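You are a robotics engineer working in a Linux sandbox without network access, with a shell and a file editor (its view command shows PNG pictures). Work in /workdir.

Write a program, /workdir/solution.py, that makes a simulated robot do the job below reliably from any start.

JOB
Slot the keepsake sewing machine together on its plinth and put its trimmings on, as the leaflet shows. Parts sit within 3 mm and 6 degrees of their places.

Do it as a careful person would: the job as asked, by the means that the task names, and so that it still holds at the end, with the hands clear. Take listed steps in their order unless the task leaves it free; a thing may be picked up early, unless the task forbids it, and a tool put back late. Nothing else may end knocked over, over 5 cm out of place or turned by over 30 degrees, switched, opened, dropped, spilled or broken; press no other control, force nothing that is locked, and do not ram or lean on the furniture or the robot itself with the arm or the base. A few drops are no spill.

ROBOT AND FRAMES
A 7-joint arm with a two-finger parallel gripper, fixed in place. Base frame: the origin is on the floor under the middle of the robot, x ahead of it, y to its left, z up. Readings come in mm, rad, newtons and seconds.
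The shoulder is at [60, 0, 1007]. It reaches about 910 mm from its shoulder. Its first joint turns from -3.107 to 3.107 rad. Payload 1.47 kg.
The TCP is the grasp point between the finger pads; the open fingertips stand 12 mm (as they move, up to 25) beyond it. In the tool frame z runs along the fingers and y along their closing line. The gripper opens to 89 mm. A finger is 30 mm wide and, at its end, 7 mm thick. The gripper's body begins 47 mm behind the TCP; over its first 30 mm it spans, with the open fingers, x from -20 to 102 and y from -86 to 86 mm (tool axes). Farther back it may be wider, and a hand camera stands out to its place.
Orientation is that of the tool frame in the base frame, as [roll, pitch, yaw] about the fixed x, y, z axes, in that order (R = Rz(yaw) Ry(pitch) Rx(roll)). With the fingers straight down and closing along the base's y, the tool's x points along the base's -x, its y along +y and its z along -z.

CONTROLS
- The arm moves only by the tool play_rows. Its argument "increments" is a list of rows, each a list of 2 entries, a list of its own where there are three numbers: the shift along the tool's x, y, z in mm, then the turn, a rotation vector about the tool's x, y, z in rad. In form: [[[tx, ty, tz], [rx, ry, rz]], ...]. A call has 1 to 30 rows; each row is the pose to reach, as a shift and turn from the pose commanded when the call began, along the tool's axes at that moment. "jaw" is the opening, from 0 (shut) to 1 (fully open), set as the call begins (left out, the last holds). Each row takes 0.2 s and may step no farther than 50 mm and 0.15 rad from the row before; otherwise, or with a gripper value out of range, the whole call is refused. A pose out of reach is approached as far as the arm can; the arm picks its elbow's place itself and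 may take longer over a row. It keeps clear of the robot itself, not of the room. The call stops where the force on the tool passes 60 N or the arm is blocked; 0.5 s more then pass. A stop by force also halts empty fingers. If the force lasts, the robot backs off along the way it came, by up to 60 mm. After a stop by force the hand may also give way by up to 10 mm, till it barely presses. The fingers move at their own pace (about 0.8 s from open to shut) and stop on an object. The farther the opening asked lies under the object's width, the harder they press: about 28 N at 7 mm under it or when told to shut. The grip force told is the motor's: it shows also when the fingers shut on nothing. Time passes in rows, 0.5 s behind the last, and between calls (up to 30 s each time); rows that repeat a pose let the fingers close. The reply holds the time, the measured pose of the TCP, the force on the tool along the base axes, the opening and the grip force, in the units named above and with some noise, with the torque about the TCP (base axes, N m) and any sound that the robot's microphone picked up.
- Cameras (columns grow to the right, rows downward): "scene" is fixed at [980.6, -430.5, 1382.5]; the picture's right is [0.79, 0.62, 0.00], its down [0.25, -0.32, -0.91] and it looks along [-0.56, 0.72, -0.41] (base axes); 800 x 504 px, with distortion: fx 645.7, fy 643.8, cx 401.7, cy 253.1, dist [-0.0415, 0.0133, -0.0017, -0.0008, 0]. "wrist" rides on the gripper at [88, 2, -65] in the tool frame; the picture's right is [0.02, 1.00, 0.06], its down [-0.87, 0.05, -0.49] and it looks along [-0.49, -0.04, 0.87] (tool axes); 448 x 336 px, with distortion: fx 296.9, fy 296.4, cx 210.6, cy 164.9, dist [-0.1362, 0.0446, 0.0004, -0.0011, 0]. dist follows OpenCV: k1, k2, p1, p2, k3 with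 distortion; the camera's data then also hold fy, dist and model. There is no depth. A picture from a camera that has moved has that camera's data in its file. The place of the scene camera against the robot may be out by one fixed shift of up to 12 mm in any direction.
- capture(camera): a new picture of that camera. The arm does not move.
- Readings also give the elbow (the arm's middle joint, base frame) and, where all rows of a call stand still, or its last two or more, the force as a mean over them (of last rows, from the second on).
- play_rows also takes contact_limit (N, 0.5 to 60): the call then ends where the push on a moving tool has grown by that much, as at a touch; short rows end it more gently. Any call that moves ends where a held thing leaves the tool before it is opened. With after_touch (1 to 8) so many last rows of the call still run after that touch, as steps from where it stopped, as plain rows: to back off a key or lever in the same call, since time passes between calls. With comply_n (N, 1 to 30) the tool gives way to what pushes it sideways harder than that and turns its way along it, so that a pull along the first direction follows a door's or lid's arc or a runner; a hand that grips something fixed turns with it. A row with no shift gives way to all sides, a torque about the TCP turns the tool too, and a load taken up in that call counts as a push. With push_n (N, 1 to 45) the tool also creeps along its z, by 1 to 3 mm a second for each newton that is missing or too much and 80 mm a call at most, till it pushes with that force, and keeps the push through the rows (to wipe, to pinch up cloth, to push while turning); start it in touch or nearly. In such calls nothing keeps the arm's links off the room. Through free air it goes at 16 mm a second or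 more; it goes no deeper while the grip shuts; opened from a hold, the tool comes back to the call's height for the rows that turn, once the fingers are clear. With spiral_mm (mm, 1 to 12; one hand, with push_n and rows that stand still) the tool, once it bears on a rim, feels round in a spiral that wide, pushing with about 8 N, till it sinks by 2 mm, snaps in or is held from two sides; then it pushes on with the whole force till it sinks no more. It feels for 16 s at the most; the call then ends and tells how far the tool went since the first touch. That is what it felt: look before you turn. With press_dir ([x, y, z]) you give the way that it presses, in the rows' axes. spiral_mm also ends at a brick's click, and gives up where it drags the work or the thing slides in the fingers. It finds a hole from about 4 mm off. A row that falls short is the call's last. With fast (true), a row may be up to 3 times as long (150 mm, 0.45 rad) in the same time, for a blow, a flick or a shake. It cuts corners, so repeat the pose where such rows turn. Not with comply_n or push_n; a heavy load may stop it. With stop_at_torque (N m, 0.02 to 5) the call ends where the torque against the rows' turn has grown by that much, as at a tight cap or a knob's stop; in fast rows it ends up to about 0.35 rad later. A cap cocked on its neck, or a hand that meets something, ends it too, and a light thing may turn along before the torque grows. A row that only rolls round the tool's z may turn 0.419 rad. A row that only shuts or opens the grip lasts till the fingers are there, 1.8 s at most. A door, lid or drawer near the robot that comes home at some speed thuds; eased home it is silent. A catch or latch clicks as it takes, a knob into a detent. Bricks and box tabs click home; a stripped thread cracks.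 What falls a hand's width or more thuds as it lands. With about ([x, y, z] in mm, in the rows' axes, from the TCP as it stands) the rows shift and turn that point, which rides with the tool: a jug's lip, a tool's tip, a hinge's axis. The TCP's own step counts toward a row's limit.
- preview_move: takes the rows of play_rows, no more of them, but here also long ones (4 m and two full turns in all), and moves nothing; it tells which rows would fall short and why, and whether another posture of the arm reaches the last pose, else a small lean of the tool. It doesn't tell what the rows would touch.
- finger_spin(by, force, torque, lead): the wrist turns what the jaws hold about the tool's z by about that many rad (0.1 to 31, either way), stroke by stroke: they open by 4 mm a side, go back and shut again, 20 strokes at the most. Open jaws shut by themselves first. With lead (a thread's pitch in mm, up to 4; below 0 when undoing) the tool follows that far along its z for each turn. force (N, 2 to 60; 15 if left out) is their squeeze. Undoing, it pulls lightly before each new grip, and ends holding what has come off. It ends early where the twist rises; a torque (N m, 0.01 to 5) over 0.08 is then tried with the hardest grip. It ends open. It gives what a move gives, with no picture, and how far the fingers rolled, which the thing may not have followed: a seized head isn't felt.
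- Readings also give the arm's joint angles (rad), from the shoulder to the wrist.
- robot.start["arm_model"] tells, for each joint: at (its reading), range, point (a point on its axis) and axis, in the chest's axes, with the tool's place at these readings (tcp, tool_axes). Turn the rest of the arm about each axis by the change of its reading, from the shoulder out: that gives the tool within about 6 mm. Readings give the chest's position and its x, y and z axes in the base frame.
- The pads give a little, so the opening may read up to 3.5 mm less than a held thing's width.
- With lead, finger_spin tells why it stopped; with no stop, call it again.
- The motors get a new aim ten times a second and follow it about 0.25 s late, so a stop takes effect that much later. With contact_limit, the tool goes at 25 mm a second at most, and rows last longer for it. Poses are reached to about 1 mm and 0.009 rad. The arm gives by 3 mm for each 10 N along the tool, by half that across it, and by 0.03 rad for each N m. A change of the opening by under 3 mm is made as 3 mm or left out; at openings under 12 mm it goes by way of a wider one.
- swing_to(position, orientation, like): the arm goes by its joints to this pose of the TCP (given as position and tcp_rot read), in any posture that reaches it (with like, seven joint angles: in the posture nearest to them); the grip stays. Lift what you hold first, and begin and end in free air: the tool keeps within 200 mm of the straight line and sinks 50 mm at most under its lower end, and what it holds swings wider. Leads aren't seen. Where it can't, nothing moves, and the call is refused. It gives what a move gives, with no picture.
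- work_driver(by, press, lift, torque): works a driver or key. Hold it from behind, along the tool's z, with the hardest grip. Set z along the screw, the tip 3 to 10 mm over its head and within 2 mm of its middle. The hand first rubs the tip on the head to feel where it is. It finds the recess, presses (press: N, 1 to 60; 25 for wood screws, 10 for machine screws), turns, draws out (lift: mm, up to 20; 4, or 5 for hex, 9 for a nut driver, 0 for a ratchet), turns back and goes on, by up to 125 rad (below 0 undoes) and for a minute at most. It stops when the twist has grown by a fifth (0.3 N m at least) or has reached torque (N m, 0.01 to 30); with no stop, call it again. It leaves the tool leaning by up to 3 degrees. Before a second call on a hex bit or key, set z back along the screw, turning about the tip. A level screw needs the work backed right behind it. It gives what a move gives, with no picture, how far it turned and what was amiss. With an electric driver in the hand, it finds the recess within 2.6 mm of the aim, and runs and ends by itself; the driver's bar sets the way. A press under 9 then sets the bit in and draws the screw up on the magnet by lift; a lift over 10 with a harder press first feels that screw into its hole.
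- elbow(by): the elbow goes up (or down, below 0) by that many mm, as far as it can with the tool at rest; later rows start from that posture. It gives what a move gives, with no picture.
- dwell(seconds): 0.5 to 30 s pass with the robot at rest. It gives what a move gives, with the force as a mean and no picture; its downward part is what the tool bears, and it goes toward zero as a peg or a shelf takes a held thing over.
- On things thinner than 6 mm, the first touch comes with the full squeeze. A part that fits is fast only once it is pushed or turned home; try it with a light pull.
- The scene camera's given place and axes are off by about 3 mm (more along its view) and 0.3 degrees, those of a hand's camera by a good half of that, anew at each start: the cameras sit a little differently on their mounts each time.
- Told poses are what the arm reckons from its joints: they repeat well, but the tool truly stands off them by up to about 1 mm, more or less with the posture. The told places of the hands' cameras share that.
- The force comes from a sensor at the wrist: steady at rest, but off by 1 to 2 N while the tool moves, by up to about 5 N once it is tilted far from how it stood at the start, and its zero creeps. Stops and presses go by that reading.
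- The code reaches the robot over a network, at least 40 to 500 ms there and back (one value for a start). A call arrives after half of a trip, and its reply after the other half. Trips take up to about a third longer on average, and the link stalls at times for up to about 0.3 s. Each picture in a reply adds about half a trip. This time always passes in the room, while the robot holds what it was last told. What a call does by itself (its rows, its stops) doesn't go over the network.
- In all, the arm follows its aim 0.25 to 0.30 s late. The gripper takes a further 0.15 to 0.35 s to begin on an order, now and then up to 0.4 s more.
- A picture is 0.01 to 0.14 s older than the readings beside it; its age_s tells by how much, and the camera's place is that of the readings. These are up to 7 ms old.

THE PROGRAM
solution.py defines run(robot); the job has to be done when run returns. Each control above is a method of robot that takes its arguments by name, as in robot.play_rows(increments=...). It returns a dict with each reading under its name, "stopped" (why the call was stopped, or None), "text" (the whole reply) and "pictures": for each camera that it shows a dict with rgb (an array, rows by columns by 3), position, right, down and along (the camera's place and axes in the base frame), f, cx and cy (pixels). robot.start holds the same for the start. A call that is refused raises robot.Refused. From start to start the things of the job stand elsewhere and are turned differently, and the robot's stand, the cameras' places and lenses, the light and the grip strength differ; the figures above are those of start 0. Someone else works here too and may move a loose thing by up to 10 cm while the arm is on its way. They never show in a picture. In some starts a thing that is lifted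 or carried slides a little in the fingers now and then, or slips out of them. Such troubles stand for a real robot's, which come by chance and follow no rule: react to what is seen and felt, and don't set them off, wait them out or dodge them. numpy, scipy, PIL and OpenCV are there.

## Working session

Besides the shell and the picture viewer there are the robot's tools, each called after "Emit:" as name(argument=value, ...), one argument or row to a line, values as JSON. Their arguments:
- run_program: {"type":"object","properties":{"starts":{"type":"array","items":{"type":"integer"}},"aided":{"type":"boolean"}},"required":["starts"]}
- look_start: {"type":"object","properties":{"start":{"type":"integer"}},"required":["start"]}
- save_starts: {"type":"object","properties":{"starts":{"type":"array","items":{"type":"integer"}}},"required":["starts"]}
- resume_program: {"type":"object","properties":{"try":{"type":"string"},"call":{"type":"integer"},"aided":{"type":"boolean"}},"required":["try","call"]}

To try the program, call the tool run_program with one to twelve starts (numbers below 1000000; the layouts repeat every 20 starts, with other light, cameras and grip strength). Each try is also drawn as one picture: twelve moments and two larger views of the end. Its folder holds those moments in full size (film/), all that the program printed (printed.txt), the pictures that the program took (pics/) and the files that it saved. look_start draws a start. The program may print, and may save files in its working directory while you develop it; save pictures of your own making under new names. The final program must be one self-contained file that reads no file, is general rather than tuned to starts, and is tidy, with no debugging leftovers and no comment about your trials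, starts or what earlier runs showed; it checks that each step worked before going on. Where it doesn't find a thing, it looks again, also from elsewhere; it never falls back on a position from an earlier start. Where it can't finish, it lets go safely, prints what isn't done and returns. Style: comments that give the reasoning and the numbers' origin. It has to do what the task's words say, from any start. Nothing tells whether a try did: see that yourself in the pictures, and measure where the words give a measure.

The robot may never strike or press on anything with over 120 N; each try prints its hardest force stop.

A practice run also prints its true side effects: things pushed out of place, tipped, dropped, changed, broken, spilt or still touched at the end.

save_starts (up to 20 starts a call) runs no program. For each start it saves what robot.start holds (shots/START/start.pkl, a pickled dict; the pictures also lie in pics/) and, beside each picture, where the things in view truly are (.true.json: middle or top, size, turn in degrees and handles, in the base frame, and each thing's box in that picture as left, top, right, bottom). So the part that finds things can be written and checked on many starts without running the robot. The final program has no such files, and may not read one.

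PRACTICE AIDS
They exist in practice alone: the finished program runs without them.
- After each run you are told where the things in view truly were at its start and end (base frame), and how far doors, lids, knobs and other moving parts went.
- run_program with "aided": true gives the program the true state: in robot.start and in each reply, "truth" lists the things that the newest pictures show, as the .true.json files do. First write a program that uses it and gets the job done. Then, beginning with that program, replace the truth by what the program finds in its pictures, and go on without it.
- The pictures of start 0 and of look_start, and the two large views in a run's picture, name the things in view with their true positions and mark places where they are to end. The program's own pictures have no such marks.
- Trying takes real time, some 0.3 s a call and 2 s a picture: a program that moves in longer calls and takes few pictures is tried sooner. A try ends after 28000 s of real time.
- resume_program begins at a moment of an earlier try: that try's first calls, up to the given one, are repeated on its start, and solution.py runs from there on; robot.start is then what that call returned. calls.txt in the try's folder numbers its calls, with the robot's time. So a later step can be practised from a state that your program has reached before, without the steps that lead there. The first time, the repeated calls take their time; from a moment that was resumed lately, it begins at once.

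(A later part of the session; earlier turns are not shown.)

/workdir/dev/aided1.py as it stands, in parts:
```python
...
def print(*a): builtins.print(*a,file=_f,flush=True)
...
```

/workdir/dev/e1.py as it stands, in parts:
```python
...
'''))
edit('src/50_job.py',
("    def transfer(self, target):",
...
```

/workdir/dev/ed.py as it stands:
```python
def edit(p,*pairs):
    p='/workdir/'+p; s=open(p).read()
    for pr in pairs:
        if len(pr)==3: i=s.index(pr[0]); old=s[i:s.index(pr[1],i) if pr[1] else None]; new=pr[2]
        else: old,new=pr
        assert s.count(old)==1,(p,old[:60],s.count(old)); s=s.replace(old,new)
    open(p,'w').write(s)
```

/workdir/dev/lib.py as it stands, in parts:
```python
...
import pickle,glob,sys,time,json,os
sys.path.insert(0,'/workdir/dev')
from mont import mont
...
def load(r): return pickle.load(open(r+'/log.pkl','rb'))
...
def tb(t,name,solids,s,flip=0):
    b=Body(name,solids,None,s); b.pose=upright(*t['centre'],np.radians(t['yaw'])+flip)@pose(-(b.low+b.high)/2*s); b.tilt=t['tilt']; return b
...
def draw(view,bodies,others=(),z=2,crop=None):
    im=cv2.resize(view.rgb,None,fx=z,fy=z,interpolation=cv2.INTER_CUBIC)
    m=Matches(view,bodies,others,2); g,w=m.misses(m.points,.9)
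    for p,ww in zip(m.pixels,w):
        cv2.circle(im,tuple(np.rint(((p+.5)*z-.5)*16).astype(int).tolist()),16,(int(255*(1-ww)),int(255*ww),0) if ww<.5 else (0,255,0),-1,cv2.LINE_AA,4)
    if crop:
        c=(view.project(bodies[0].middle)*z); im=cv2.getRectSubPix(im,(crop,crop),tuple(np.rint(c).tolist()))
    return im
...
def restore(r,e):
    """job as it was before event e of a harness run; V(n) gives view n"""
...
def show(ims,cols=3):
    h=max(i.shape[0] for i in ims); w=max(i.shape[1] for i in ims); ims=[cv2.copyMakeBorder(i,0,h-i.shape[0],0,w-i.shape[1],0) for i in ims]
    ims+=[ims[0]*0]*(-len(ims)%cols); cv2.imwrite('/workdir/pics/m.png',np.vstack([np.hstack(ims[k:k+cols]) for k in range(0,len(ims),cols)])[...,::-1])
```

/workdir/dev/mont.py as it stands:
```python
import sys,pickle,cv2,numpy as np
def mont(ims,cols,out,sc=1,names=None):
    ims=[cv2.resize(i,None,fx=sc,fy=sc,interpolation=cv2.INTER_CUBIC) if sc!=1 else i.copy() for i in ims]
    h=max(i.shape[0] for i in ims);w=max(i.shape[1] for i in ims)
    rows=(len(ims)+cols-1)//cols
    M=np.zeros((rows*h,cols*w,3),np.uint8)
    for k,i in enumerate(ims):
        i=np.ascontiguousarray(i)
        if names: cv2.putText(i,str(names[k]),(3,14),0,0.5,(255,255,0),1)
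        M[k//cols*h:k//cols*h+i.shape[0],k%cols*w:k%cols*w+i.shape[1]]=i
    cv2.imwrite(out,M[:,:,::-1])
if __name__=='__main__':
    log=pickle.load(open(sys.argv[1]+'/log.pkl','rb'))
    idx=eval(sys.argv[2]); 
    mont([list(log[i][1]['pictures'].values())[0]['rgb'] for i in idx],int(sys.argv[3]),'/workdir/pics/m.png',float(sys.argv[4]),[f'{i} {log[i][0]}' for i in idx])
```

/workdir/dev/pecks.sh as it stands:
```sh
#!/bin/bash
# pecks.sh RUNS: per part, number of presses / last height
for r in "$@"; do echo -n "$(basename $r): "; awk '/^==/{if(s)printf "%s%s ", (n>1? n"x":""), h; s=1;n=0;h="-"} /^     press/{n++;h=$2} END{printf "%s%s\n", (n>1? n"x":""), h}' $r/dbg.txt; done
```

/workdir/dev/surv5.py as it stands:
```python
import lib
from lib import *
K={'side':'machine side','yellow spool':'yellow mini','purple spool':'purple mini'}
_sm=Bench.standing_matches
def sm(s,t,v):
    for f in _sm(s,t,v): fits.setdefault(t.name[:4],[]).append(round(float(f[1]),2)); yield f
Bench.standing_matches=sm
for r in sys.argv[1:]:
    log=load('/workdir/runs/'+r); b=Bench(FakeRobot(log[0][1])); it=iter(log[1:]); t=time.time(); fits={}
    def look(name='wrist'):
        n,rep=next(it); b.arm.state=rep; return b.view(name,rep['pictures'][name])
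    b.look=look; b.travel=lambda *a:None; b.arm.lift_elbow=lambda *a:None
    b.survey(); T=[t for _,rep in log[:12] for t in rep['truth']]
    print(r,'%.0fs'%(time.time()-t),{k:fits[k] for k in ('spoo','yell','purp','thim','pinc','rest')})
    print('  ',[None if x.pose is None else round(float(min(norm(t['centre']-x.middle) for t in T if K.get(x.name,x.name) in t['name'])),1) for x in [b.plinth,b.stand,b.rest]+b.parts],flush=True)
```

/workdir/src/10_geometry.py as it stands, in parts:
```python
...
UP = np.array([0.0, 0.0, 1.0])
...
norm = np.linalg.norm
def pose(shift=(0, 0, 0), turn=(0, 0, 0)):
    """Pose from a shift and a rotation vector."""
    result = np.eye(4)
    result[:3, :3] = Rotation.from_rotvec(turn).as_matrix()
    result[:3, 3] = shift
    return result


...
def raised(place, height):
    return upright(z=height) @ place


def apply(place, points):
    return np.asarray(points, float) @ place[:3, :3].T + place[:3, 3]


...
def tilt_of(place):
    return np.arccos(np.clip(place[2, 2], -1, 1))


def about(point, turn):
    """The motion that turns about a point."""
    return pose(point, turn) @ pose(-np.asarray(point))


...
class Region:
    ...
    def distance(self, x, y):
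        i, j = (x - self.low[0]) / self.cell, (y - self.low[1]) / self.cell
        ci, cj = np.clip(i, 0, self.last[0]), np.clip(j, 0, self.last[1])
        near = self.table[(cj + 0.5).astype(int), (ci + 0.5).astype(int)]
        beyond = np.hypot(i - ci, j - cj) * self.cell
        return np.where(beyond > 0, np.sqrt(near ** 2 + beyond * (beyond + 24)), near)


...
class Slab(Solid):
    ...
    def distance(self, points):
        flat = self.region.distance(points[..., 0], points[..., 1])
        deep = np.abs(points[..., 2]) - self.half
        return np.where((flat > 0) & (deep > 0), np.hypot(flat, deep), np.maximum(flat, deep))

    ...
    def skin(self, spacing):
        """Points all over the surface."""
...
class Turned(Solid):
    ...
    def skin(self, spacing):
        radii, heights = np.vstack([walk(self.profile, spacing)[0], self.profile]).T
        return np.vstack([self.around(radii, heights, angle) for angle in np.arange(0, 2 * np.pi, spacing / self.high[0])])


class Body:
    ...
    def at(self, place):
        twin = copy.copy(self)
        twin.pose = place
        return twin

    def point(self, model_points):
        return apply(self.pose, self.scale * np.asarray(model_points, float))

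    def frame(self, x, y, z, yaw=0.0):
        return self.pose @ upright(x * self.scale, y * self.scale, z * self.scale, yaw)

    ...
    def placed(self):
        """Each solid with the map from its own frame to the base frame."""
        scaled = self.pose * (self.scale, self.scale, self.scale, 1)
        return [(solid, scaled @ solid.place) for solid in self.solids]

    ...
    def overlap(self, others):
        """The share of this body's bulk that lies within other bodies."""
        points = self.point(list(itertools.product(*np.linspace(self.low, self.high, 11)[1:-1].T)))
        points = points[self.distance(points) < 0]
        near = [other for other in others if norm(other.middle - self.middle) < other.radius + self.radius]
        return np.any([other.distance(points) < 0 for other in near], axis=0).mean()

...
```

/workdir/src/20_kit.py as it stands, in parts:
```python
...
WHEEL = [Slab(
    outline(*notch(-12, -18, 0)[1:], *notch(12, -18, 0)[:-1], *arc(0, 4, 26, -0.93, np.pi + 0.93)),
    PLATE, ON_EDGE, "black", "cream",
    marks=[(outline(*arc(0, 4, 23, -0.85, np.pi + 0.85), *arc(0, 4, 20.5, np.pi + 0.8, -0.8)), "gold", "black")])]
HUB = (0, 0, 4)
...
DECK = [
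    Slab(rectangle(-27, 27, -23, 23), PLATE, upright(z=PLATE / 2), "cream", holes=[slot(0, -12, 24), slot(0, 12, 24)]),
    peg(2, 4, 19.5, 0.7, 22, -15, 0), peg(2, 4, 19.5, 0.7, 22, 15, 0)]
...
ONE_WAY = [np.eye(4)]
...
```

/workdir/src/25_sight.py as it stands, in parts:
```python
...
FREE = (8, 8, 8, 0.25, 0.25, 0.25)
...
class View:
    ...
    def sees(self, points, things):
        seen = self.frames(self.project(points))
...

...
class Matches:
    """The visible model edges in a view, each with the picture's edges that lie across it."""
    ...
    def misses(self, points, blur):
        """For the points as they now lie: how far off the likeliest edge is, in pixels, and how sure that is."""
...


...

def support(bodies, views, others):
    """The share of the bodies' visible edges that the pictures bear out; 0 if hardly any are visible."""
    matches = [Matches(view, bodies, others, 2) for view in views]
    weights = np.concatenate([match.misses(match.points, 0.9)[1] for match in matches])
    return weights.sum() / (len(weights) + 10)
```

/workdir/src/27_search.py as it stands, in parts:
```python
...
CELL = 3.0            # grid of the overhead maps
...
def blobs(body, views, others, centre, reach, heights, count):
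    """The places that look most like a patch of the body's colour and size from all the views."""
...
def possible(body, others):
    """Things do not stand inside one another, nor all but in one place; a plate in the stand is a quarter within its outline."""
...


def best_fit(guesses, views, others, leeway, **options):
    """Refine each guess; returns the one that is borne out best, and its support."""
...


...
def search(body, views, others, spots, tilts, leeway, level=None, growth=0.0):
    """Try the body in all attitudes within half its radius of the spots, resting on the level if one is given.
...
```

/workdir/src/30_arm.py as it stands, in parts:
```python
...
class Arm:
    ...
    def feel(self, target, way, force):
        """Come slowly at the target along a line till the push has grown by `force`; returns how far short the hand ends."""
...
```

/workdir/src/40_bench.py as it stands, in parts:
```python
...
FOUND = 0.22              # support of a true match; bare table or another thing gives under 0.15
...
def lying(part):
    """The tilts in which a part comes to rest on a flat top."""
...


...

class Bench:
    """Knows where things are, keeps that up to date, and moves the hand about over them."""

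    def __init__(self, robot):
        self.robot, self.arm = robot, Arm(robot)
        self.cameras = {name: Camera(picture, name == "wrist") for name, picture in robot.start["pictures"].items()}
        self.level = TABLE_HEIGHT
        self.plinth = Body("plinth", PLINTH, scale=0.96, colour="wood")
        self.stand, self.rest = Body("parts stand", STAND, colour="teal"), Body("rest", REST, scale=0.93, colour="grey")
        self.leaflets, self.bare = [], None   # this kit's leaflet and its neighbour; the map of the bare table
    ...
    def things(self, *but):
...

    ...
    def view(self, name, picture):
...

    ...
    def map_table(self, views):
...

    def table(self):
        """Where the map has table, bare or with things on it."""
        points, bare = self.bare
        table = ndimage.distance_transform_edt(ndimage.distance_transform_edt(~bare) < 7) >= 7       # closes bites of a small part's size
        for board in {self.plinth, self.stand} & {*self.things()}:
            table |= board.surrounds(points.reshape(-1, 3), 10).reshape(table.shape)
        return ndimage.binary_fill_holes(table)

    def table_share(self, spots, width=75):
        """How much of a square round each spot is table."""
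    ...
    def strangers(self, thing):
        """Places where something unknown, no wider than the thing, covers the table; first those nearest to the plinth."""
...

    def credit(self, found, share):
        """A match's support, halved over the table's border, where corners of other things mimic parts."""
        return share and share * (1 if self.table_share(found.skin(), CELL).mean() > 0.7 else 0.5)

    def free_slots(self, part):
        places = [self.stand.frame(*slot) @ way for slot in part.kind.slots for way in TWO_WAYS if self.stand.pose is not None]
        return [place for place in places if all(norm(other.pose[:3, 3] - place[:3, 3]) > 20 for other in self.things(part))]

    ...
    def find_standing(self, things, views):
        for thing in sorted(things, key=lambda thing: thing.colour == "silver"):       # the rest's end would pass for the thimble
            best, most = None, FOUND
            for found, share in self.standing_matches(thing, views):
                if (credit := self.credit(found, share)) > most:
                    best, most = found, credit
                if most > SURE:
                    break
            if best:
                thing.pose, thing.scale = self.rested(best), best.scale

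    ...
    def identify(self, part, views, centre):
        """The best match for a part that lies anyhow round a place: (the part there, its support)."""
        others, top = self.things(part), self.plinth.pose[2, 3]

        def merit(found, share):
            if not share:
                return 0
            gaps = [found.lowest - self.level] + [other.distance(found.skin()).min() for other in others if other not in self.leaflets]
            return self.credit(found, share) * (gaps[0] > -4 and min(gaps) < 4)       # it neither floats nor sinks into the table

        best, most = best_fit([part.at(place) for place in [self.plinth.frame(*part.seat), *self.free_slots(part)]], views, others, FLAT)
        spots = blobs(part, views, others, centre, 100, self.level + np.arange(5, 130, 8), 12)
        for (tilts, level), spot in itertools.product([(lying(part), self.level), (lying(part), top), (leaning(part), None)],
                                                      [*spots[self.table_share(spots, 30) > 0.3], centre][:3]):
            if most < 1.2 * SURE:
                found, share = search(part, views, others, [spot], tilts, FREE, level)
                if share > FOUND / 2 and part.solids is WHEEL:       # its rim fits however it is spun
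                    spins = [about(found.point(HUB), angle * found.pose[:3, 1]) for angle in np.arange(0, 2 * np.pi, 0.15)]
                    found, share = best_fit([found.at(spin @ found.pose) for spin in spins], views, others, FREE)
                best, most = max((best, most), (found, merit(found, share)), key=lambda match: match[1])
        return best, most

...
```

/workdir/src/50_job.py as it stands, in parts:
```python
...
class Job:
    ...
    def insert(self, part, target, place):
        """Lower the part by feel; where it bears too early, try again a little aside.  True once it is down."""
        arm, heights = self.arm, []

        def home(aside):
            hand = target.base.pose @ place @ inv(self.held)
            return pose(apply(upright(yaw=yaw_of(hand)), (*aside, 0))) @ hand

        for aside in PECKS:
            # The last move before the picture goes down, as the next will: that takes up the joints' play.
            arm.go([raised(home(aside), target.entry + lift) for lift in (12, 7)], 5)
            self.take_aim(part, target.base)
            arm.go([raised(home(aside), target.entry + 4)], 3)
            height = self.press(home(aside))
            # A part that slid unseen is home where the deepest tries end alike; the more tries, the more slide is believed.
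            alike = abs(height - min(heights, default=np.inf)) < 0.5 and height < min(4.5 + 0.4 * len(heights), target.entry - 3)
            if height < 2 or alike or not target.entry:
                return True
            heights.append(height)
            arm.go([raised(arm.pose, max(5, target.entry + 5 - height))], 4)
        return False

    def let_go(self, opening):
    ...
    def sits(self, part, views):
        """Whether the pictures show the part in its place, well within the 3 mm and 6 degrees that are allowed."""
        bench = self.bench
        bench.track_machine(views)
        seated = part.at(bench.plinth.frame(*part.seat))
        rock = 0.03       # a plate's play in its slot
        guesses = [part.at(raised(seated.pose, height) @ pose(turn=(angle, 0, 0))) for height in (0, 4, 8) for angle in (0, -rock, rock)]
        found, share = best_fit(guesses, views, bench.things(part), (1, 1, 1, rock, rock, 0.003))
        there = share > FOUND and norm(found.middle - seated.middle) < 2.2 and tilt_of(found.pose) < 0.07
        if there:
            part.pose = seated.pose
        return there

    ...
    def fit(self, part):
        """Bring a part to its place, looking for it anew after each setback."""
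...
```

```bash
cd /workdir/dev && cat > /tmp/e.py <<'E'
import sys; sys.path.insert(0,'/workdir/dev')
from ed import edit
edit('src/40_bench.py',
('''class Bench:
''','''def lookalikes(part):
    """The part in poses that share most of its outline: turned end for end or, if it is the wheel, spun anyhow."""
    solid, place = part.placed()[0]
    hub, step = (part.point(HUB), 0.15) if part.solids is WHEEL else (apply(place, solid.skin(3)).mean(axis=0), np.pi)
    return [part.at(about(hub, angle * part.pose[:3, 1]) @ part.pose) for angle in np.arange(0, 2 * np.pi, step)]


class Bench:
'''),
('''                if share > FOUND / 2 and part.solids is WHEEL:''','''                best, most = max((best''',
'''                if share > FOUND / 2:
                    found, share = best_fit(lookalikes(found), views, others, FREE)
'''))
edit('src/50_job.py',
('''            if height < 2 or alike or not target.entry:
                return True
''','''            if height < 2 or alike or not target.entry:
                # What may still stand proud gets a firm push; on the deck's thin pins the pads first slide down to its plate.
                if target.base is self.bench.plinth and (height > 1.2 or part.solids is DECK):
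                    arm.feel(raised(home(aside), -12), UP, 18)
                return True
'''),
('''        rock = 0.03       # a plate's play in its slot
''','''        if there:
''','''        rock = 0.03       # a plate's play in its slot
        guesses = [part.at(raised(seated.pose, height) @ pose(turn=(angle, 0, 0))) for height in (0, 4, 8) for angle in (0, -rock, rock)]
        # The deck has no play sideways, which makes its height the easier to see.
        leeway = (0.05, 0.05, 2, rock, rock, 0.003) if part.solids is DECK else (1, 1, 1, rock, rock, 0.003)
        found, share = best_fit(guesses, views, bench.things(part), leeway)
        there = share > FOUND and norm(found.middle - seated.middle) < 2.2 and tilt_of(found.pose) < 0.07
'''))
E
python /tmp/e.py && cat > sit2.py <<'E'
from lib import *
import lib
_b=best_fit; L=[]
def bf(*a,**k): r=_b(*a,**k); L.append(r); return r
lib.best_fit=bf
for r in sys.argv[2:]:
    evs=pickle.load(open('/workdir/runs/'+r+'/events.pkl','rb')); out=[]
    log=load('/workdir/runs/'+r); lib.load=lambda r_:log
    for e in [i for i,x in enumerate(evs) if x['tag']=='sits' and x['args'][0]==int(sys.argv[1])]:
        job,b,V,ev,_=restore(r,e); views=[V(n) for n in ev['args'][1]]; k=ev['args'][0]; p=b.parts[k]
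        ok=job.sits(p,views); f=L[-1][0]; seated=p.at(b.plinth.frame(*p.seat))
        T={t['name']:t for v in views for t in v.rep['truth']}; t=T['spool deck']
        out.append('%s d%.1f t%.0f (true %.1f t%d);'%(ok,norm(f.middle-seated.middle),np.degrees(tilt_of(f.pose)),t['centre'][2]-T['slotted plinth']['centre'][2]-95*p.scale,t['tilt']))
    lib.load=load; print(r,*out,flush=True)
E
timeout 550 python sit2.py 4 020_start94 018_start80 018_start81 018_start83 018_start84 018_start86 018_start88 018_start89 018_start96
```

```text
020_start94 False d2.0 t5 (true 3.0 t5); True d1.9 t3 (true 3.0 t5); False d2.3 t5 (true 3.0 t5); False d3.1 t1 (true 4.0 t0); False d3.3 t1 (true 4.0 t0); False d3.3 t1 (true 4.0 t0); False d0.8 t4 (true 6.0 t0); False d11.7 t1 (true 6.0 t0); False d2.5 t0 (true 4.0 t0); True d0.5 t1 (true 0.0 t0);
018_start80 True d0.4 t0 (true 0.4 t0); True d0.3 t1 (true 0.4 t0);
018_start81 True d0.1 t0 (true -0.0 t0); True d0.4 t1 (true -0.0 t0);
018_start83 True d0.0 t0 (true -0.1 t0); True d0.0 t1 (true -0.1 t0);
018_start84 True d0.3 t1 (true 0.4 t0); True d0.3 t0 (true 0.4 t0);
018_start86 True d0.1 t0 (true -0.0 t0); True d0.1 t1 (true -0.0 t0);
018_start88 True d0.4 t0 (true 0.9 t0); True d0.4 t0 (true 0.9 t0);
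018_start89 True d0.3 t1 (true 0.4 t0); True d0.0 t0 (true 0.4 t0);
018_start96 True d0.4 t0 (true 0.3 t0); True d0.3 t1 (true 0.3 t0);
```

```bash
cd /workdir/dev && cat > /tmp/e.py <<'E'
import sys; sys.path.insert(0,'/workdir/dev')
from ed import edit
edit('src/50_job.py',
('''        # The deck has no play sideways''','''        if there:
''','''        play = 0.05 if part.solids is DECK else 1       # sideways; without any, the deck's height is the easier to see
        found, share = best_fit(guesses, views, bench.things(part), (play, play, 1.5, rock, rock, 0.003))
        there = share > FOUND and norm(found.middle - seated.middle) < 1.2 + play and tilt_of(found.pose) < 0.07
'''))
E
python /tmp/e.py; cat id2.py; timeout 560 python id2.py "[4]" 020_start82 020_start94 020_start105; grep -v "^0" o0.txt
```

```text
"""replay identify calls near the truth for given part indices"""
from lib import *
K={'side':'machine side','yellow spool':'yellow mini','purple spool':'purple mini'}
idx=eval(sys.argv[1])
for r in sys.argv[2:]:
    E=pickle.load(open(f'/workdir/runs/{r}/events.pkl','rb')); k=0
    for e,x in enumerate(E):
        if x['tag']!='identify' or x['args'][0] not in idx or k>=3: continue
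        job,b,V,ev,log=restore(r,e); p=b.parts[ev['args'][0]]
        T=min([t for n in ev['args'][1] for t in log[n][1]['truth'] if K.get(p.name,p.name) in t['name']],key=lambda t:norm(t['centre']-ev['args'][2]),default=None)
        if T is None or norm(T['centre']-ev['args'][2])>110: continue
        k+=1; b.bare=restore(r,max(j for j in range(e) if E[j]['bare']))[1].bare
        vs=[V(n) for n in ev['args'][1]]; t=time.time(); f,s=b.identify(p,vs,ev['args'][2])
        print(r,e,p.name,'%.2f'%s,'err',f.middle-T['centre'],'tilt %.0f/%.0f yaw %.0f/%.0f'%(np.degrees(tilt_of(f.pose)),T['tilt'],np.degrees(np.arctan2(f.pose[1,0],f.pose[0,0]))%180,T['yaw']%180),'%.0fs'%(time.time()-t),flush=True)
020_start82 54 spool deck 0.55 err [-0.77 -0.27 -0.86] tilt 122/122 yaw 17/17 19s
020_start82 112 spool deck 0.66 err [ 0.04  0.15 -0.64] tilt 180/180 yaw 146/146 19s
020_start82 126 spool deck 0.69 err [-0.09 -0.66 -1.92] tilt 145/141 yaw 0/0 2s
020_start94 172 spool deck 0.29 err [-86.01  26.67  39.83] tilt 122/16 yaw 177/75 39s
020_start94 223 spool deck 0.12 err [-66.83 105.69   9.83] tilt 152/0 yaw 129/95 36s
020_start94 247 spool deck 0.52 err [-0.98 -0.49 -0.64] tilt 5/5 yaw 88/88 19s
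020_start105 68 spool deck 0.59 err [-0.57 -0.9  -1.84] tilt 145/141 yaw 64/64 2s
020_start105 80 spool deck 0.59 err [-0.23  0.14 -0.41] tilt 141/141 yaw 1/1 2s
020_start105 90 spool deck 0.31 err [11.71 10.2   1.96] tilt 170/0 yaw 180/179 38s
   [2.5, 3.1, 2.9, 2.9, 2.4, 2.8, 2.2, 2.2, 2.5, 2.2, 2.7, 2.7, 2.4]
   [1.5, 1.2, 1.2, 1.0, 1.0, 0.7, 1.0, 0.8, 1.2, 1.0, 1.1, 0.5, 1.3]
   [2.3, 1.8, 2.2, 1.4, 1.3, 2.0, 2.2, 2.0, 2.1, 2.1, 1.6, 1.4, 1.5]
   [1.3, 1.1, 1.2, 1.5, 1.4, 1.0, 1.4, 1.2, 1.2, 1.0, 1.8, 0.8, 1.5]
   [2.1, 1.5, 2.1, 0.9, 1.0, 1.8, 1.8, 1.9, 1.8, 1.8, 1.6, 1.6, 1.2]
   [1.2, 1.0, 1.6, 1.7, 1.5, 1.5, 1.4, 1.4, 0.9, 1.3, 1.2, 0.9, 1.1]
   [1.1, 1.0, 1.1, 0.3, 0.5, 0.4, 0.8, 1.5, 1.1, 1.0, 0.7, 0.7, 1.2]
   [1.7, 1.2, 1.3, 1.3, 1.3, 2.2, 2.2, 1.3, 1.3, 1.2, 0.9, 0.9, 1.4]
   [0.6, 0.6, 0.4, 1.0, 0.7, 0.8, 1.8, 441.9, 0.4, 0.3, 1.0, 0.7, 1.1]
```

```bash
cd /workdir/dev && grep -B1 "441.9" o0.txt | cut -c1-400; cat > /tmp/v.py <<'E'
import sys; sys.path.insert(0,'/workdir/dev')
from lib import *
r='020_start94'; e=223
E=pickle.load(open(f'/workdir/runs/{r}/events.pkl','rb'))
job,b,V,ev,log=restore(r,e); p=b.parts[4]; b.bare=restore(r,e-1)[1].bare
vs=[V(n) for n in ev['args'][1]]; T={t['name']:t for v in vs for t in v.rep['truth']}; t=T['spool deck']; print(t, ev['args'][2])
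others=b.things(p)
spots = blobs(p, vs, others, ev['args'][2], 100, b.level + np.arange(5, 130, 8), 12); print(np.c_[spots,b.table_share(spots,30)])
true=p.at(tb(t,'s',p.solids,b.plinth.scale).pose); f,s=best_fit([true],vs,others,FREE); print(s,b.credit(f,s),possible(f,others),f.overlap(others), f.middle)
show([draw(v,[f],others,1) for v in vs]+[np.dstack([b.bare[1][::-1]*255]*3).astype(np.uint8)],4)
E
python /tmp/v.py; grep "e223 \|e172 " ../runs/020_start94/dbg.txt
```

```text
018_start84 90s {'spoo': [0.65, 0.09, 0.13, 0.0, 0.0, 0.0, 0.13, 0.13, 0.0, 0.0, 0.11, 0.06, 0.05, 0.0, 0.08, 0.0, 0.06, 0.05, 0.06, 0.09, 0.65, 0.39, 0.06, 0.1, 0.05], 'yell': [0.57], 'purp': [0.09, 0.52], 'thim': [0.42], 'pinc': [0.55], 'rest': [0.0, 0.6]}
   [0.6, 0.6, 0.4, 1.0, 0.7, 0.8, 1.8, 441.9, 0.4, 0.3, 1.0, 0.7, 1.1]
{'name': 'spool deck', 'centre': [362.0, 348.0, 755.0], 'size': [52.0, 45.0, 21.0], 'yaw': 95.0, 'tilt': 0, 'foot_top_z': [745.0, 766.0]} [361.49 346.82 759.48]
[[360.49 348.82 748.48   1.  ]
 [339.49 246.82 748.48   0.  ]
 [303.49 444.82 844.48   1.  ]
 [261.49 324.82 836.48   0.45]
 [342.49 396.82 852.48   1.  ]
 [378.49 246.82 780.48   0.56]
 [411.49 444.82 852.48   1.  ]
 [354.49 378.82 812.48   1.  ]
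 [288.49 282.82 748.48   0.  ]
 [459.49 246.82 828.48   1.  ]
 [426.49 246.82 836.48   1.  ]
 [363.49 324.82 844.48   1.  ]]
0.7200448433191369 0.7200448433191369 True 0.0 [361.82 347.57 755.22]
  [e172 p135] identify spool deck [613. 326. 759.] 0.73 [0.76, 0.05, 0.09, 0.73] err[-0.6 -0.3 -0.5] t16/16 (103s)
  [e223 p188] identify spool deck [361. 347. 759.] 0.72 [0.34, 0.34, 0.05, 0.72] err[-0.2 -0.4  0.2] t1/0
```

```bash
cd /workdir/dev && cat >> /tmp/v.py <<'E'
f,s=search(p,vs,others,[spots[0]],lying(p),FREE,b.level); print('search',s,f.middle,np.degrees(tilt_of(f.pose)))
for g in lookalikes(f):
    m=g.middle; g,s=best_fit([g],vs,others,FREE); print(s,m,g.middle,np.degrees(tilt_of(g.pose)))
show([draw(v,[x],others,2,400) for x in (f,g) for v in vs],3)
E
python /tmp/v.py | tail -3
```

```text
search 0.7207272489910911 [361.82 347.57 755.22] 0.606641709099713
0.7199218796469907 [361.82 347.57 755.22] [361.82 347.57 755.22] 0.6143804895260823
0.7444023100077399 [361.66 347.66 737.8 ] [361.64 347.61 737.83] 179.2762019132444
```

View /workdir/pics/m.png

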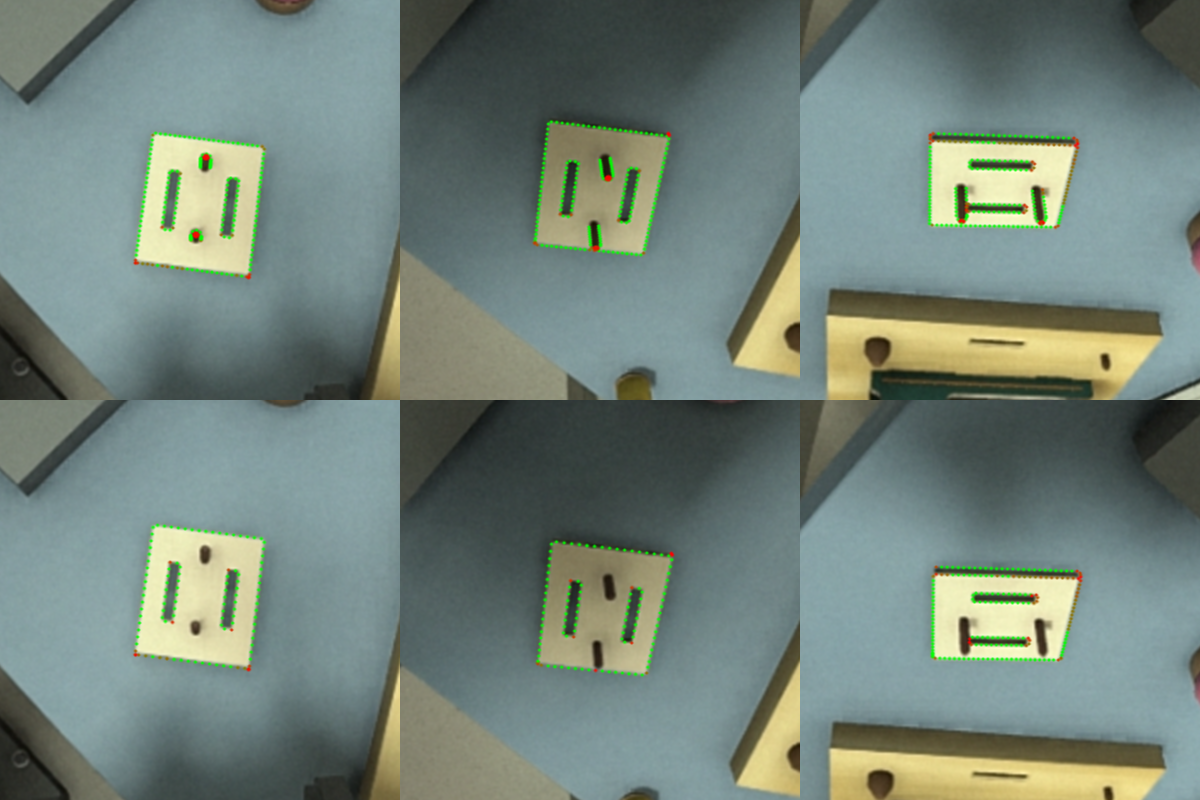

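```bash
cd /workdir/dev && cat > /tmp/e.py <<'E'
import sys; sys.path.insert(0,'/workdir/dev')
from ed import edit
edit('src/25_sight.py',
('''def support(bodies, views, others):''',None,'''def evidence(bodies, views, others):
    """For each visible point of the bodies' edges, how well the pictures bear it out."""
    matches = [Matches(view, bodies, others, 2) for view in views]
    return np.concatenate([match.misses(match.points, 0.9)[1] for match in matches])


def support(bodies, views, others):
    """The share of the bodies' visible edges that the pictures bear out; 0 if hardly any are visible."""
    weights = evidence(bodies, views, others)
    return weights.sum() / (len(weights) + 10)
'''))
edit('src/40_bench.py',
('''def lookalikes(part):''','''class Bench:''','''def right_way_round(part, views, others):
    """Choose among the poses that share most of a match's outline: end for end or, if it is the wheel, spun anyhow."""
    solid, place = part.placed()[0]
    hub, step = (part.point(HUB), 0.15) if part.solids is WHEEL else (apply(place, solid.skin(3)).mean(axis=0), np.pi)
    twins = [part.at(about(hub, angle * part.pose[:3, 1]) @ part.pose) for angle in np.arange(0, 2 * np.pi, step)]
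    # Edges are counted, since a pose that hides the deck's pins has as good a share as the true one.
    return max((best_fit([twin], views, others, FREE) for twin in twins), key=lambda fit: np.sum(evidence(fit[:1], views, others) - FOUND))


'''),
("best_fit(lookalikes(found), views, others, FREE)","right_way_round(found, views, others)"))
E
python /tmp/e.py; cat > /tmp/v.py <<'E'
import sys; sys.path.insert(0,'/workdir/dev')
from lib import *
r='018_start84'
job,b,V,ev,log=restore(r,1)
views=[V(i) for i in range(1,12)]; b.map_table(views); p=b.parts[4]; true=p.at(p.pose)
for x in b.parts[4:9]+[b.rest]: x.pose=None
print(b.table_share(true.skin(),CELL).mean(), true.middle)
for s in b.strangers(p):
    f,sh=search(p,views,b.things(),[s],ONE_WAY,FREE); print(s,sh,f.middle,np.degrees(tilt_of(f.pose)),f.lowest-b.level)
    if .3<sh<.5: bad=f
show([draw(v,[bad,true],b.things(),1) for v in views[:3]+views[8:]]+[np.dstack([b.bare[1][::-1]*155+100*b.table()[::-1]]*3).astype(np.uint8)],4)
E
python /tmp/v.py
```

```text
0.13325740318906606 [393.41 199.14 741.74]
[418.28 290.83 741.48] 0.06303099550055641 [413.76 302.28 742.92] 15.699561826474739 -7.37914733896298
[292.28 341.83 741.48] 0.050918248386997336 [292.51 342.9  736.61] 5.978260558065508 -8.259654646613171
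[574.28 335.83 741.48] 0.06020573032013607 [559.72 326.49 730.44] 10.567533166855481 -15.10462925908837
[247.28 281.83 741.48] 0.0861170803771101 [226.81 272.95 749.15] 16.820199388627824 -1.7208303218930041
[421.28 197.83 741.48] 0.6493332400842926 [393.41 199.14 741.58] 0.49310486486104993 -0.37777225989611907
[187.28 602.83 741.48] 0.39041084521902875 [175.79 583.77 737.29] 8.384510594153172 -9.157678632956618
[ 76.28 644.83 741.48] 0.06251142160953514 [ 76.78 640.12 732.67] 17.634480239942256 -15.917830433091808
[-19.72 551.83 741.48] 0.10285183457827088 [ -7.93 549.97 749.64] 6.7618246923960985 4.103120292880931
[-34.72 689.83 741.48] 0.050245114332636516 [-26.59 684.95 740.37] 11.422372969040358 -7.7032302508823705
```

View /workdir/pics/m.png

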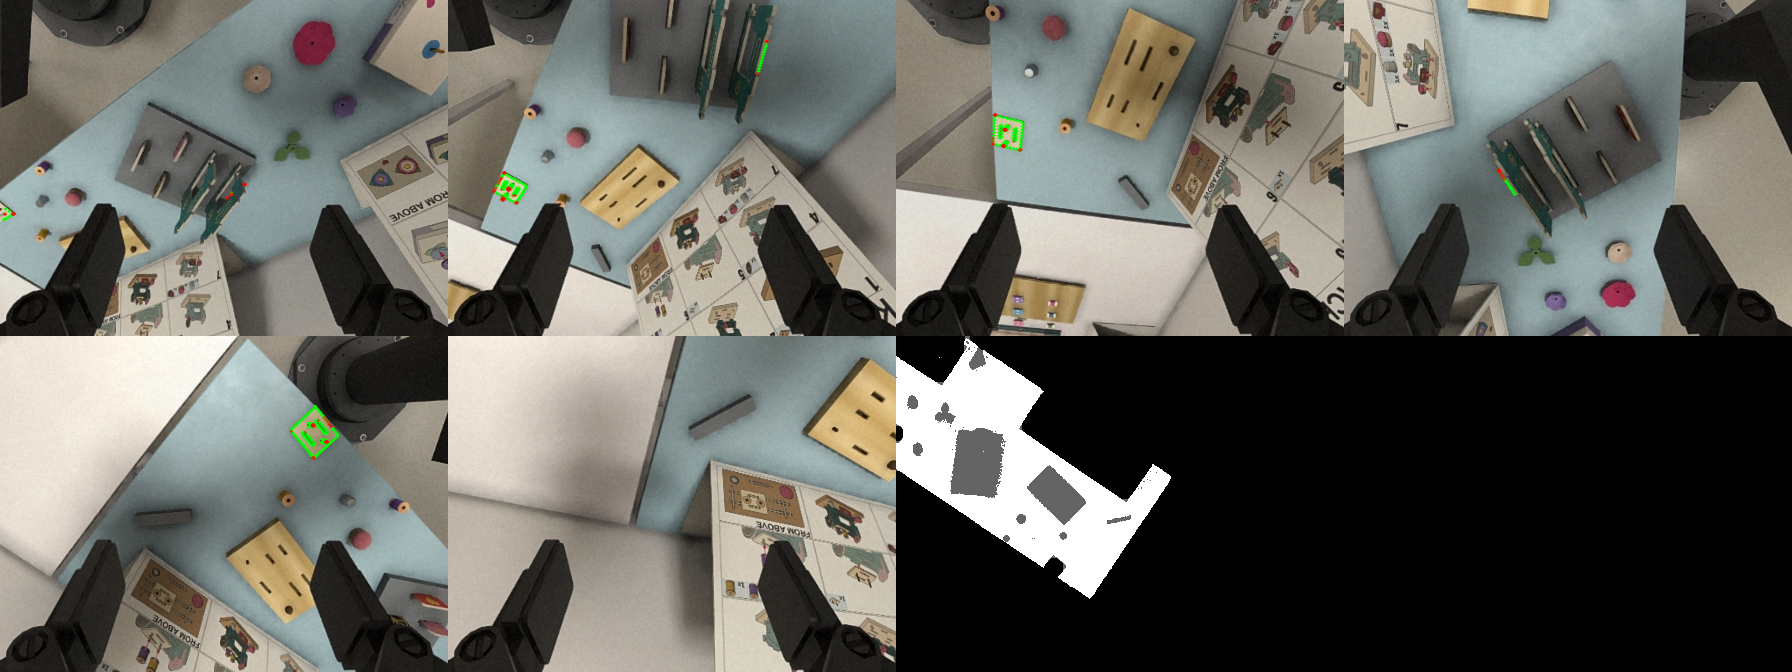

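```bash
cd /workdir/dev && pkill -f surv5; cat > /tmp/e.py <<'E'
import sys; sys.path.insert(0,'/workdir/dev')
from ed import edit
edit('src/40_bench.py',
("ndimage.distance_transform_edt(~bare) < 7) >= 7       # closes bites of a small part's size","ndimage.distance_transform_edt(~bare) < 12) >= 12       # closes bites up to the deck's size"),
('''    def credit(self, found, share):''','''    def free_slots''','''    def credit(self, found, share, views, others):
        """What a match's support is worth.

        Nothing if it floats or sinks into the table; half over the table's border, where corners of other
        things mimic parts; less if no picture shows a third of it, since a few edges can fit by chance.
        """
        if not share:
            return 0
        skin = found.skin()
        gaps = [found.lowest - self.level] + [other.distance(skin).min() for other in others if other not in self.leaflets]
        if gaps[0] < -4 or min(gaps) > 4:
            return 0
        shown = max(view.sees(found.skin(6), others).mean() for view in views)
        return share * min(1, 3 * shown) * (1 if self.table_share(skin, CELL).mean() > 0.7 else 0.5)

'''),
("self.credit(found, share)) > most","self.credit(found, share, views, self.things())) > most"),
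('''
        def merit(found, share):''','''        best, most = best_fit([part.at(place)''',''),
("(found, merit(found, share))","(found, self.credit(found, share, views, others))"))
E
python /tmp/e.py; (nohup python surv5.py $(cd ../runs; ls -d 018_start84 017_start40 017_start55 025_* 020_* 017_start59 017_start6* 018_start8[0-35-9] 018_start9*) > o0.txt 2>&1 &) ; timeout 570 python id2.py "[4]" 020_start82 020_start94 020_start105; cut -c1-200 o0.txt
```

```text
020_start82 54 spool deck 0.51 err [13.26  3.81  8.11] tilt 58/122 yaw 17/17 19s
020_start82 112 spool deck 0.66 err [ 0.04  0.15 -0.64] tilt 180/180 yaw 146/146 20s
020_start82 126 spool deck 0.49 err [-0.04  9.45 12.48] tilt 36/141 yaw 0/0 2s
020_start94 172 spool deck 0.73 err [-0.65 -0.31 -0.47] tilt 16/16 yaw 75/75 2s
020_start94 223 spool deck 0.72 err [-0.18 -0.43  0.22] tilt 1/0 yaw 95/95 2s
020_start94 247 spool deck 0.52 err [-0.98 -0.49 -0.64] tilt 5/5 yaw 88/88 19s
020_start105 68 spool deck 0.59 err [-0.57 -0.9  -1.84] tilt 145/141 yaw 64/64 2s
020_start105 80 spool deck 0.59 err [-0.23  0.14 -0.41] tilt 141/141 yaw 1/1 2s
020_start105 90 spool deck 0.63 err [ 0.05 -0.41  0.31] tilt 0/0 yaw 179/179 2s
```

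```bash
cd /workdir/dev && cat > /tmp/v.py <<'E'
import sys; sys.path.insert(0,'/workdir/dev')
import lib
from lib import *
_e=evidence
def rw(part,views,others):
    solid, place = part.placed()[0]; hub=apply(place, solid.skin(3)).mean(axis=0); o=[]
    for a in 0,np.pi:
        f,s=best_fit([part.at(about(hub, a * part.pose[:3, 1]) @ part.pose)],views,others,FREE); w=evidence([f],views,others); o.append((len(w),w.sum(),s,np.degrees(tilt_of(f.pose)),f))
    o.sort(key=lambda x:x[0])
    if o[0][2]>.4: print(r,e,[(x[0],round(x[2],2),round(x[3])) for x in o],'marginal %.2f'%((o[1][1]-o[0][1])/(o[1][0]-o[0][0])),'true',T['tilt'],flush=True); ims.extend(draw(v,[o[1][4]],others,2,250) for v in views); raise StopIteration
    return o[0][4],0
lib.right_way_round=rw; ims=[]
for r,es in (('020_start82',(54,112,126)),('020_start94',(172,223,247,297)),('020_start105',(68,80,90))):
  E=pickle.load(open(f'/workdir/runs/{r}/events.pkl','rb'))
  for e in es:
    job,b,V,ev,log=restore(r,e); p=b.parts[4]; b.bare=restore(r,max(j for j in range(e) if E[j]['bare']))[1].bare
    vs=[V(n) for n in ev['args'][1]]; T={t['name']:t for v in vs for t in v.rep['truth']}['spool deck']
    true=None
    try: b.identify(p,vs,ev['args'][2])
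    except StopIteration: pass
show(ims,6)
E
python /tmp/v.py; cat o0.txt | cut -c1-200
```

```text
020_start82 54 [(312, np.float64(0.55), 122), (410, np.float64(0.51), 58)] marginal 0.37 true 122
020_start82 112 [(519, np.float64(0.66), 180), (668, np.float64(0.51), 0)] marginal -0.04 true 180
020_start82 126 [(350, np.float64(0.69), 145), (663, np.float64(0.49), 36)] marginal 0.26 true 141
020_start94 172 [(515, np.float64(0.76), 164), (675, np.float64(0.73), 16)] marginal 0.66 true 16
020_start94 223 [(422, np.float64(0.74), 179), (679, np.float64(0.72), 1)] marginal 0.68 true 0
020_start94 247 [(752, np.float64(0.52), 175), (955, np.float64(0.52), 5)] marginal 0.54 true 5
020_start94 297 [(762, np.float64(0.6), 179), (950, np.float64(0.57), 1)] marginal 0.45 true 0
020_start105 68 [(348, np.float64(0.59), 145), (524, np.float64(0.46), 35)] marginal 0.19 true 141
020_start105 80 [(359, np.float64(0.59), 141), (454, np.float64(0.45), 39)] marginal -0.05 true 141
020_start105 90 [(352, np.float64(0.69), 180), (475, np.float64(0.63), 0)] marginal 0.44 true 0
017_start40 121s {'spoo': [0.48, 0.18, 0.15, 0.08, 0.11, 0.06, 0.06, 0.1, 0.08, 0.12, 0.12, 0.1, 0.1, 0.12, 0.09, 0.1, 0.06, 0.04, 0.05, 0.08, 0.05, 0.48, 0.04, 0.09, 0.03, 0.05, 0.09, 0.13], 'yell': 
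   [1.1, 1.0, 1.7, 1.8, 1.6, 1.6, 1.8, 1.1, 1.1, 1.2, 1.5, 1.6, 0.9]
017_start55 101s {'spoo': [0.61, 0.22, 0.23, 0.09, 0.0, 0.0, 0.0, 0.0, 0.12, 0.11, 0.11, 0.13, 0.0, 0.13, 0.08, 0.11, 0.05, 0.06, 0.07, 0.06, 0.06, 0.61, 0.07, 0.09, 0.06, 0.05, 0.06, 0.11, 0.11], 'ye
   [0.7, 1.3, 3.2, 0.4, 0.7, 1.4, 0.8, 0.5, 0.7, 0.5, 1.1, 1.0, 0.9]
017_start59 38s {'spoo': [0.67], 'yell': [0.64], 'purp': [0.09, 0.51], 'thim': [0.0, 0.36, 0.09, 0.09, 0.0, 0.09, 0.0, 0.0, 0.0, 0.16, 0.0, 0.0, 0.0, 0.1, 0.0, 0.0, 0.03, 0.0, 0.07, 0.07, 0.14], 'pinc
   [2.5, 3.1, 2.9, 2.9, 2.4, 2.8, 2.2, 2.2, 2.5, 2.2, 2.7, 2.7, 2.4]
017_start62 33s {'spoo': [0.5], 'yell': [0.54], 'purp': [0.07, 0.43], 'thim': [0.39, 0.09, 0.09, 0.0, 0.0, 0.0, 0.0, 0.0, 0.0, 0.0, 0.0, 0.0, 0.0, 0.0, 0.0, 0.0, 0.11, 0.03, 0.07], 'pinc': [0.45], 're
   [1.5, 1.2, 1.2, 1.0, 1.0, 0.7, 1.0, 0.8, 1.2, 1.0, 1.1, 0.5, 1.3]
017_start63 33s {'spoo': [0.08, 0.18, 0.61], 'yell': [0.63], 'purp': [0.5], 'thim': [0.43], 'pinc': [0.57], 'rest': [0.0, 0.0, 0.7]}
   [2.3, 1.8, 2.2, 1.4, 1.3, 2.0, 2.2, 2.0, 2.1, 2.1, 1.6, 1.4, 1.5]
017_start64 36s {'spoo': [0.58], 'yell': [0.55], 'purp': [0.08, 0.45], 'thim': [0.43], 'pinc': [0.51], 'rest': [0.0, 0.58]}
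   [1.3, 1.1, 1.2, 1.5, 1.4, 1.0, 1.4, 1.2, 1.2, 1.0, 1.8, 0.8, 1.5]
017_start65 49s {'spoo': [0.12, 0.19, 0.0, 0.2, 0.13, 0.5], 'yell': [0.55], 'purp': [0.07, 0.46], 'thim': [0.0, 0.0, 0.0, 0.08, 0.09, 0.0, 0.0, 0.0, 0.0, 0.0, 0.33, 0.16, 0.0, 0.0, 0.11, 0.0, 0.15, 0.
   [2.1, 1.5, 2.1, 0.9, 1.0, 1.8, 1.8, 1.9, 1.8, 1.8, 1.6, 1.6, 1.2]
```

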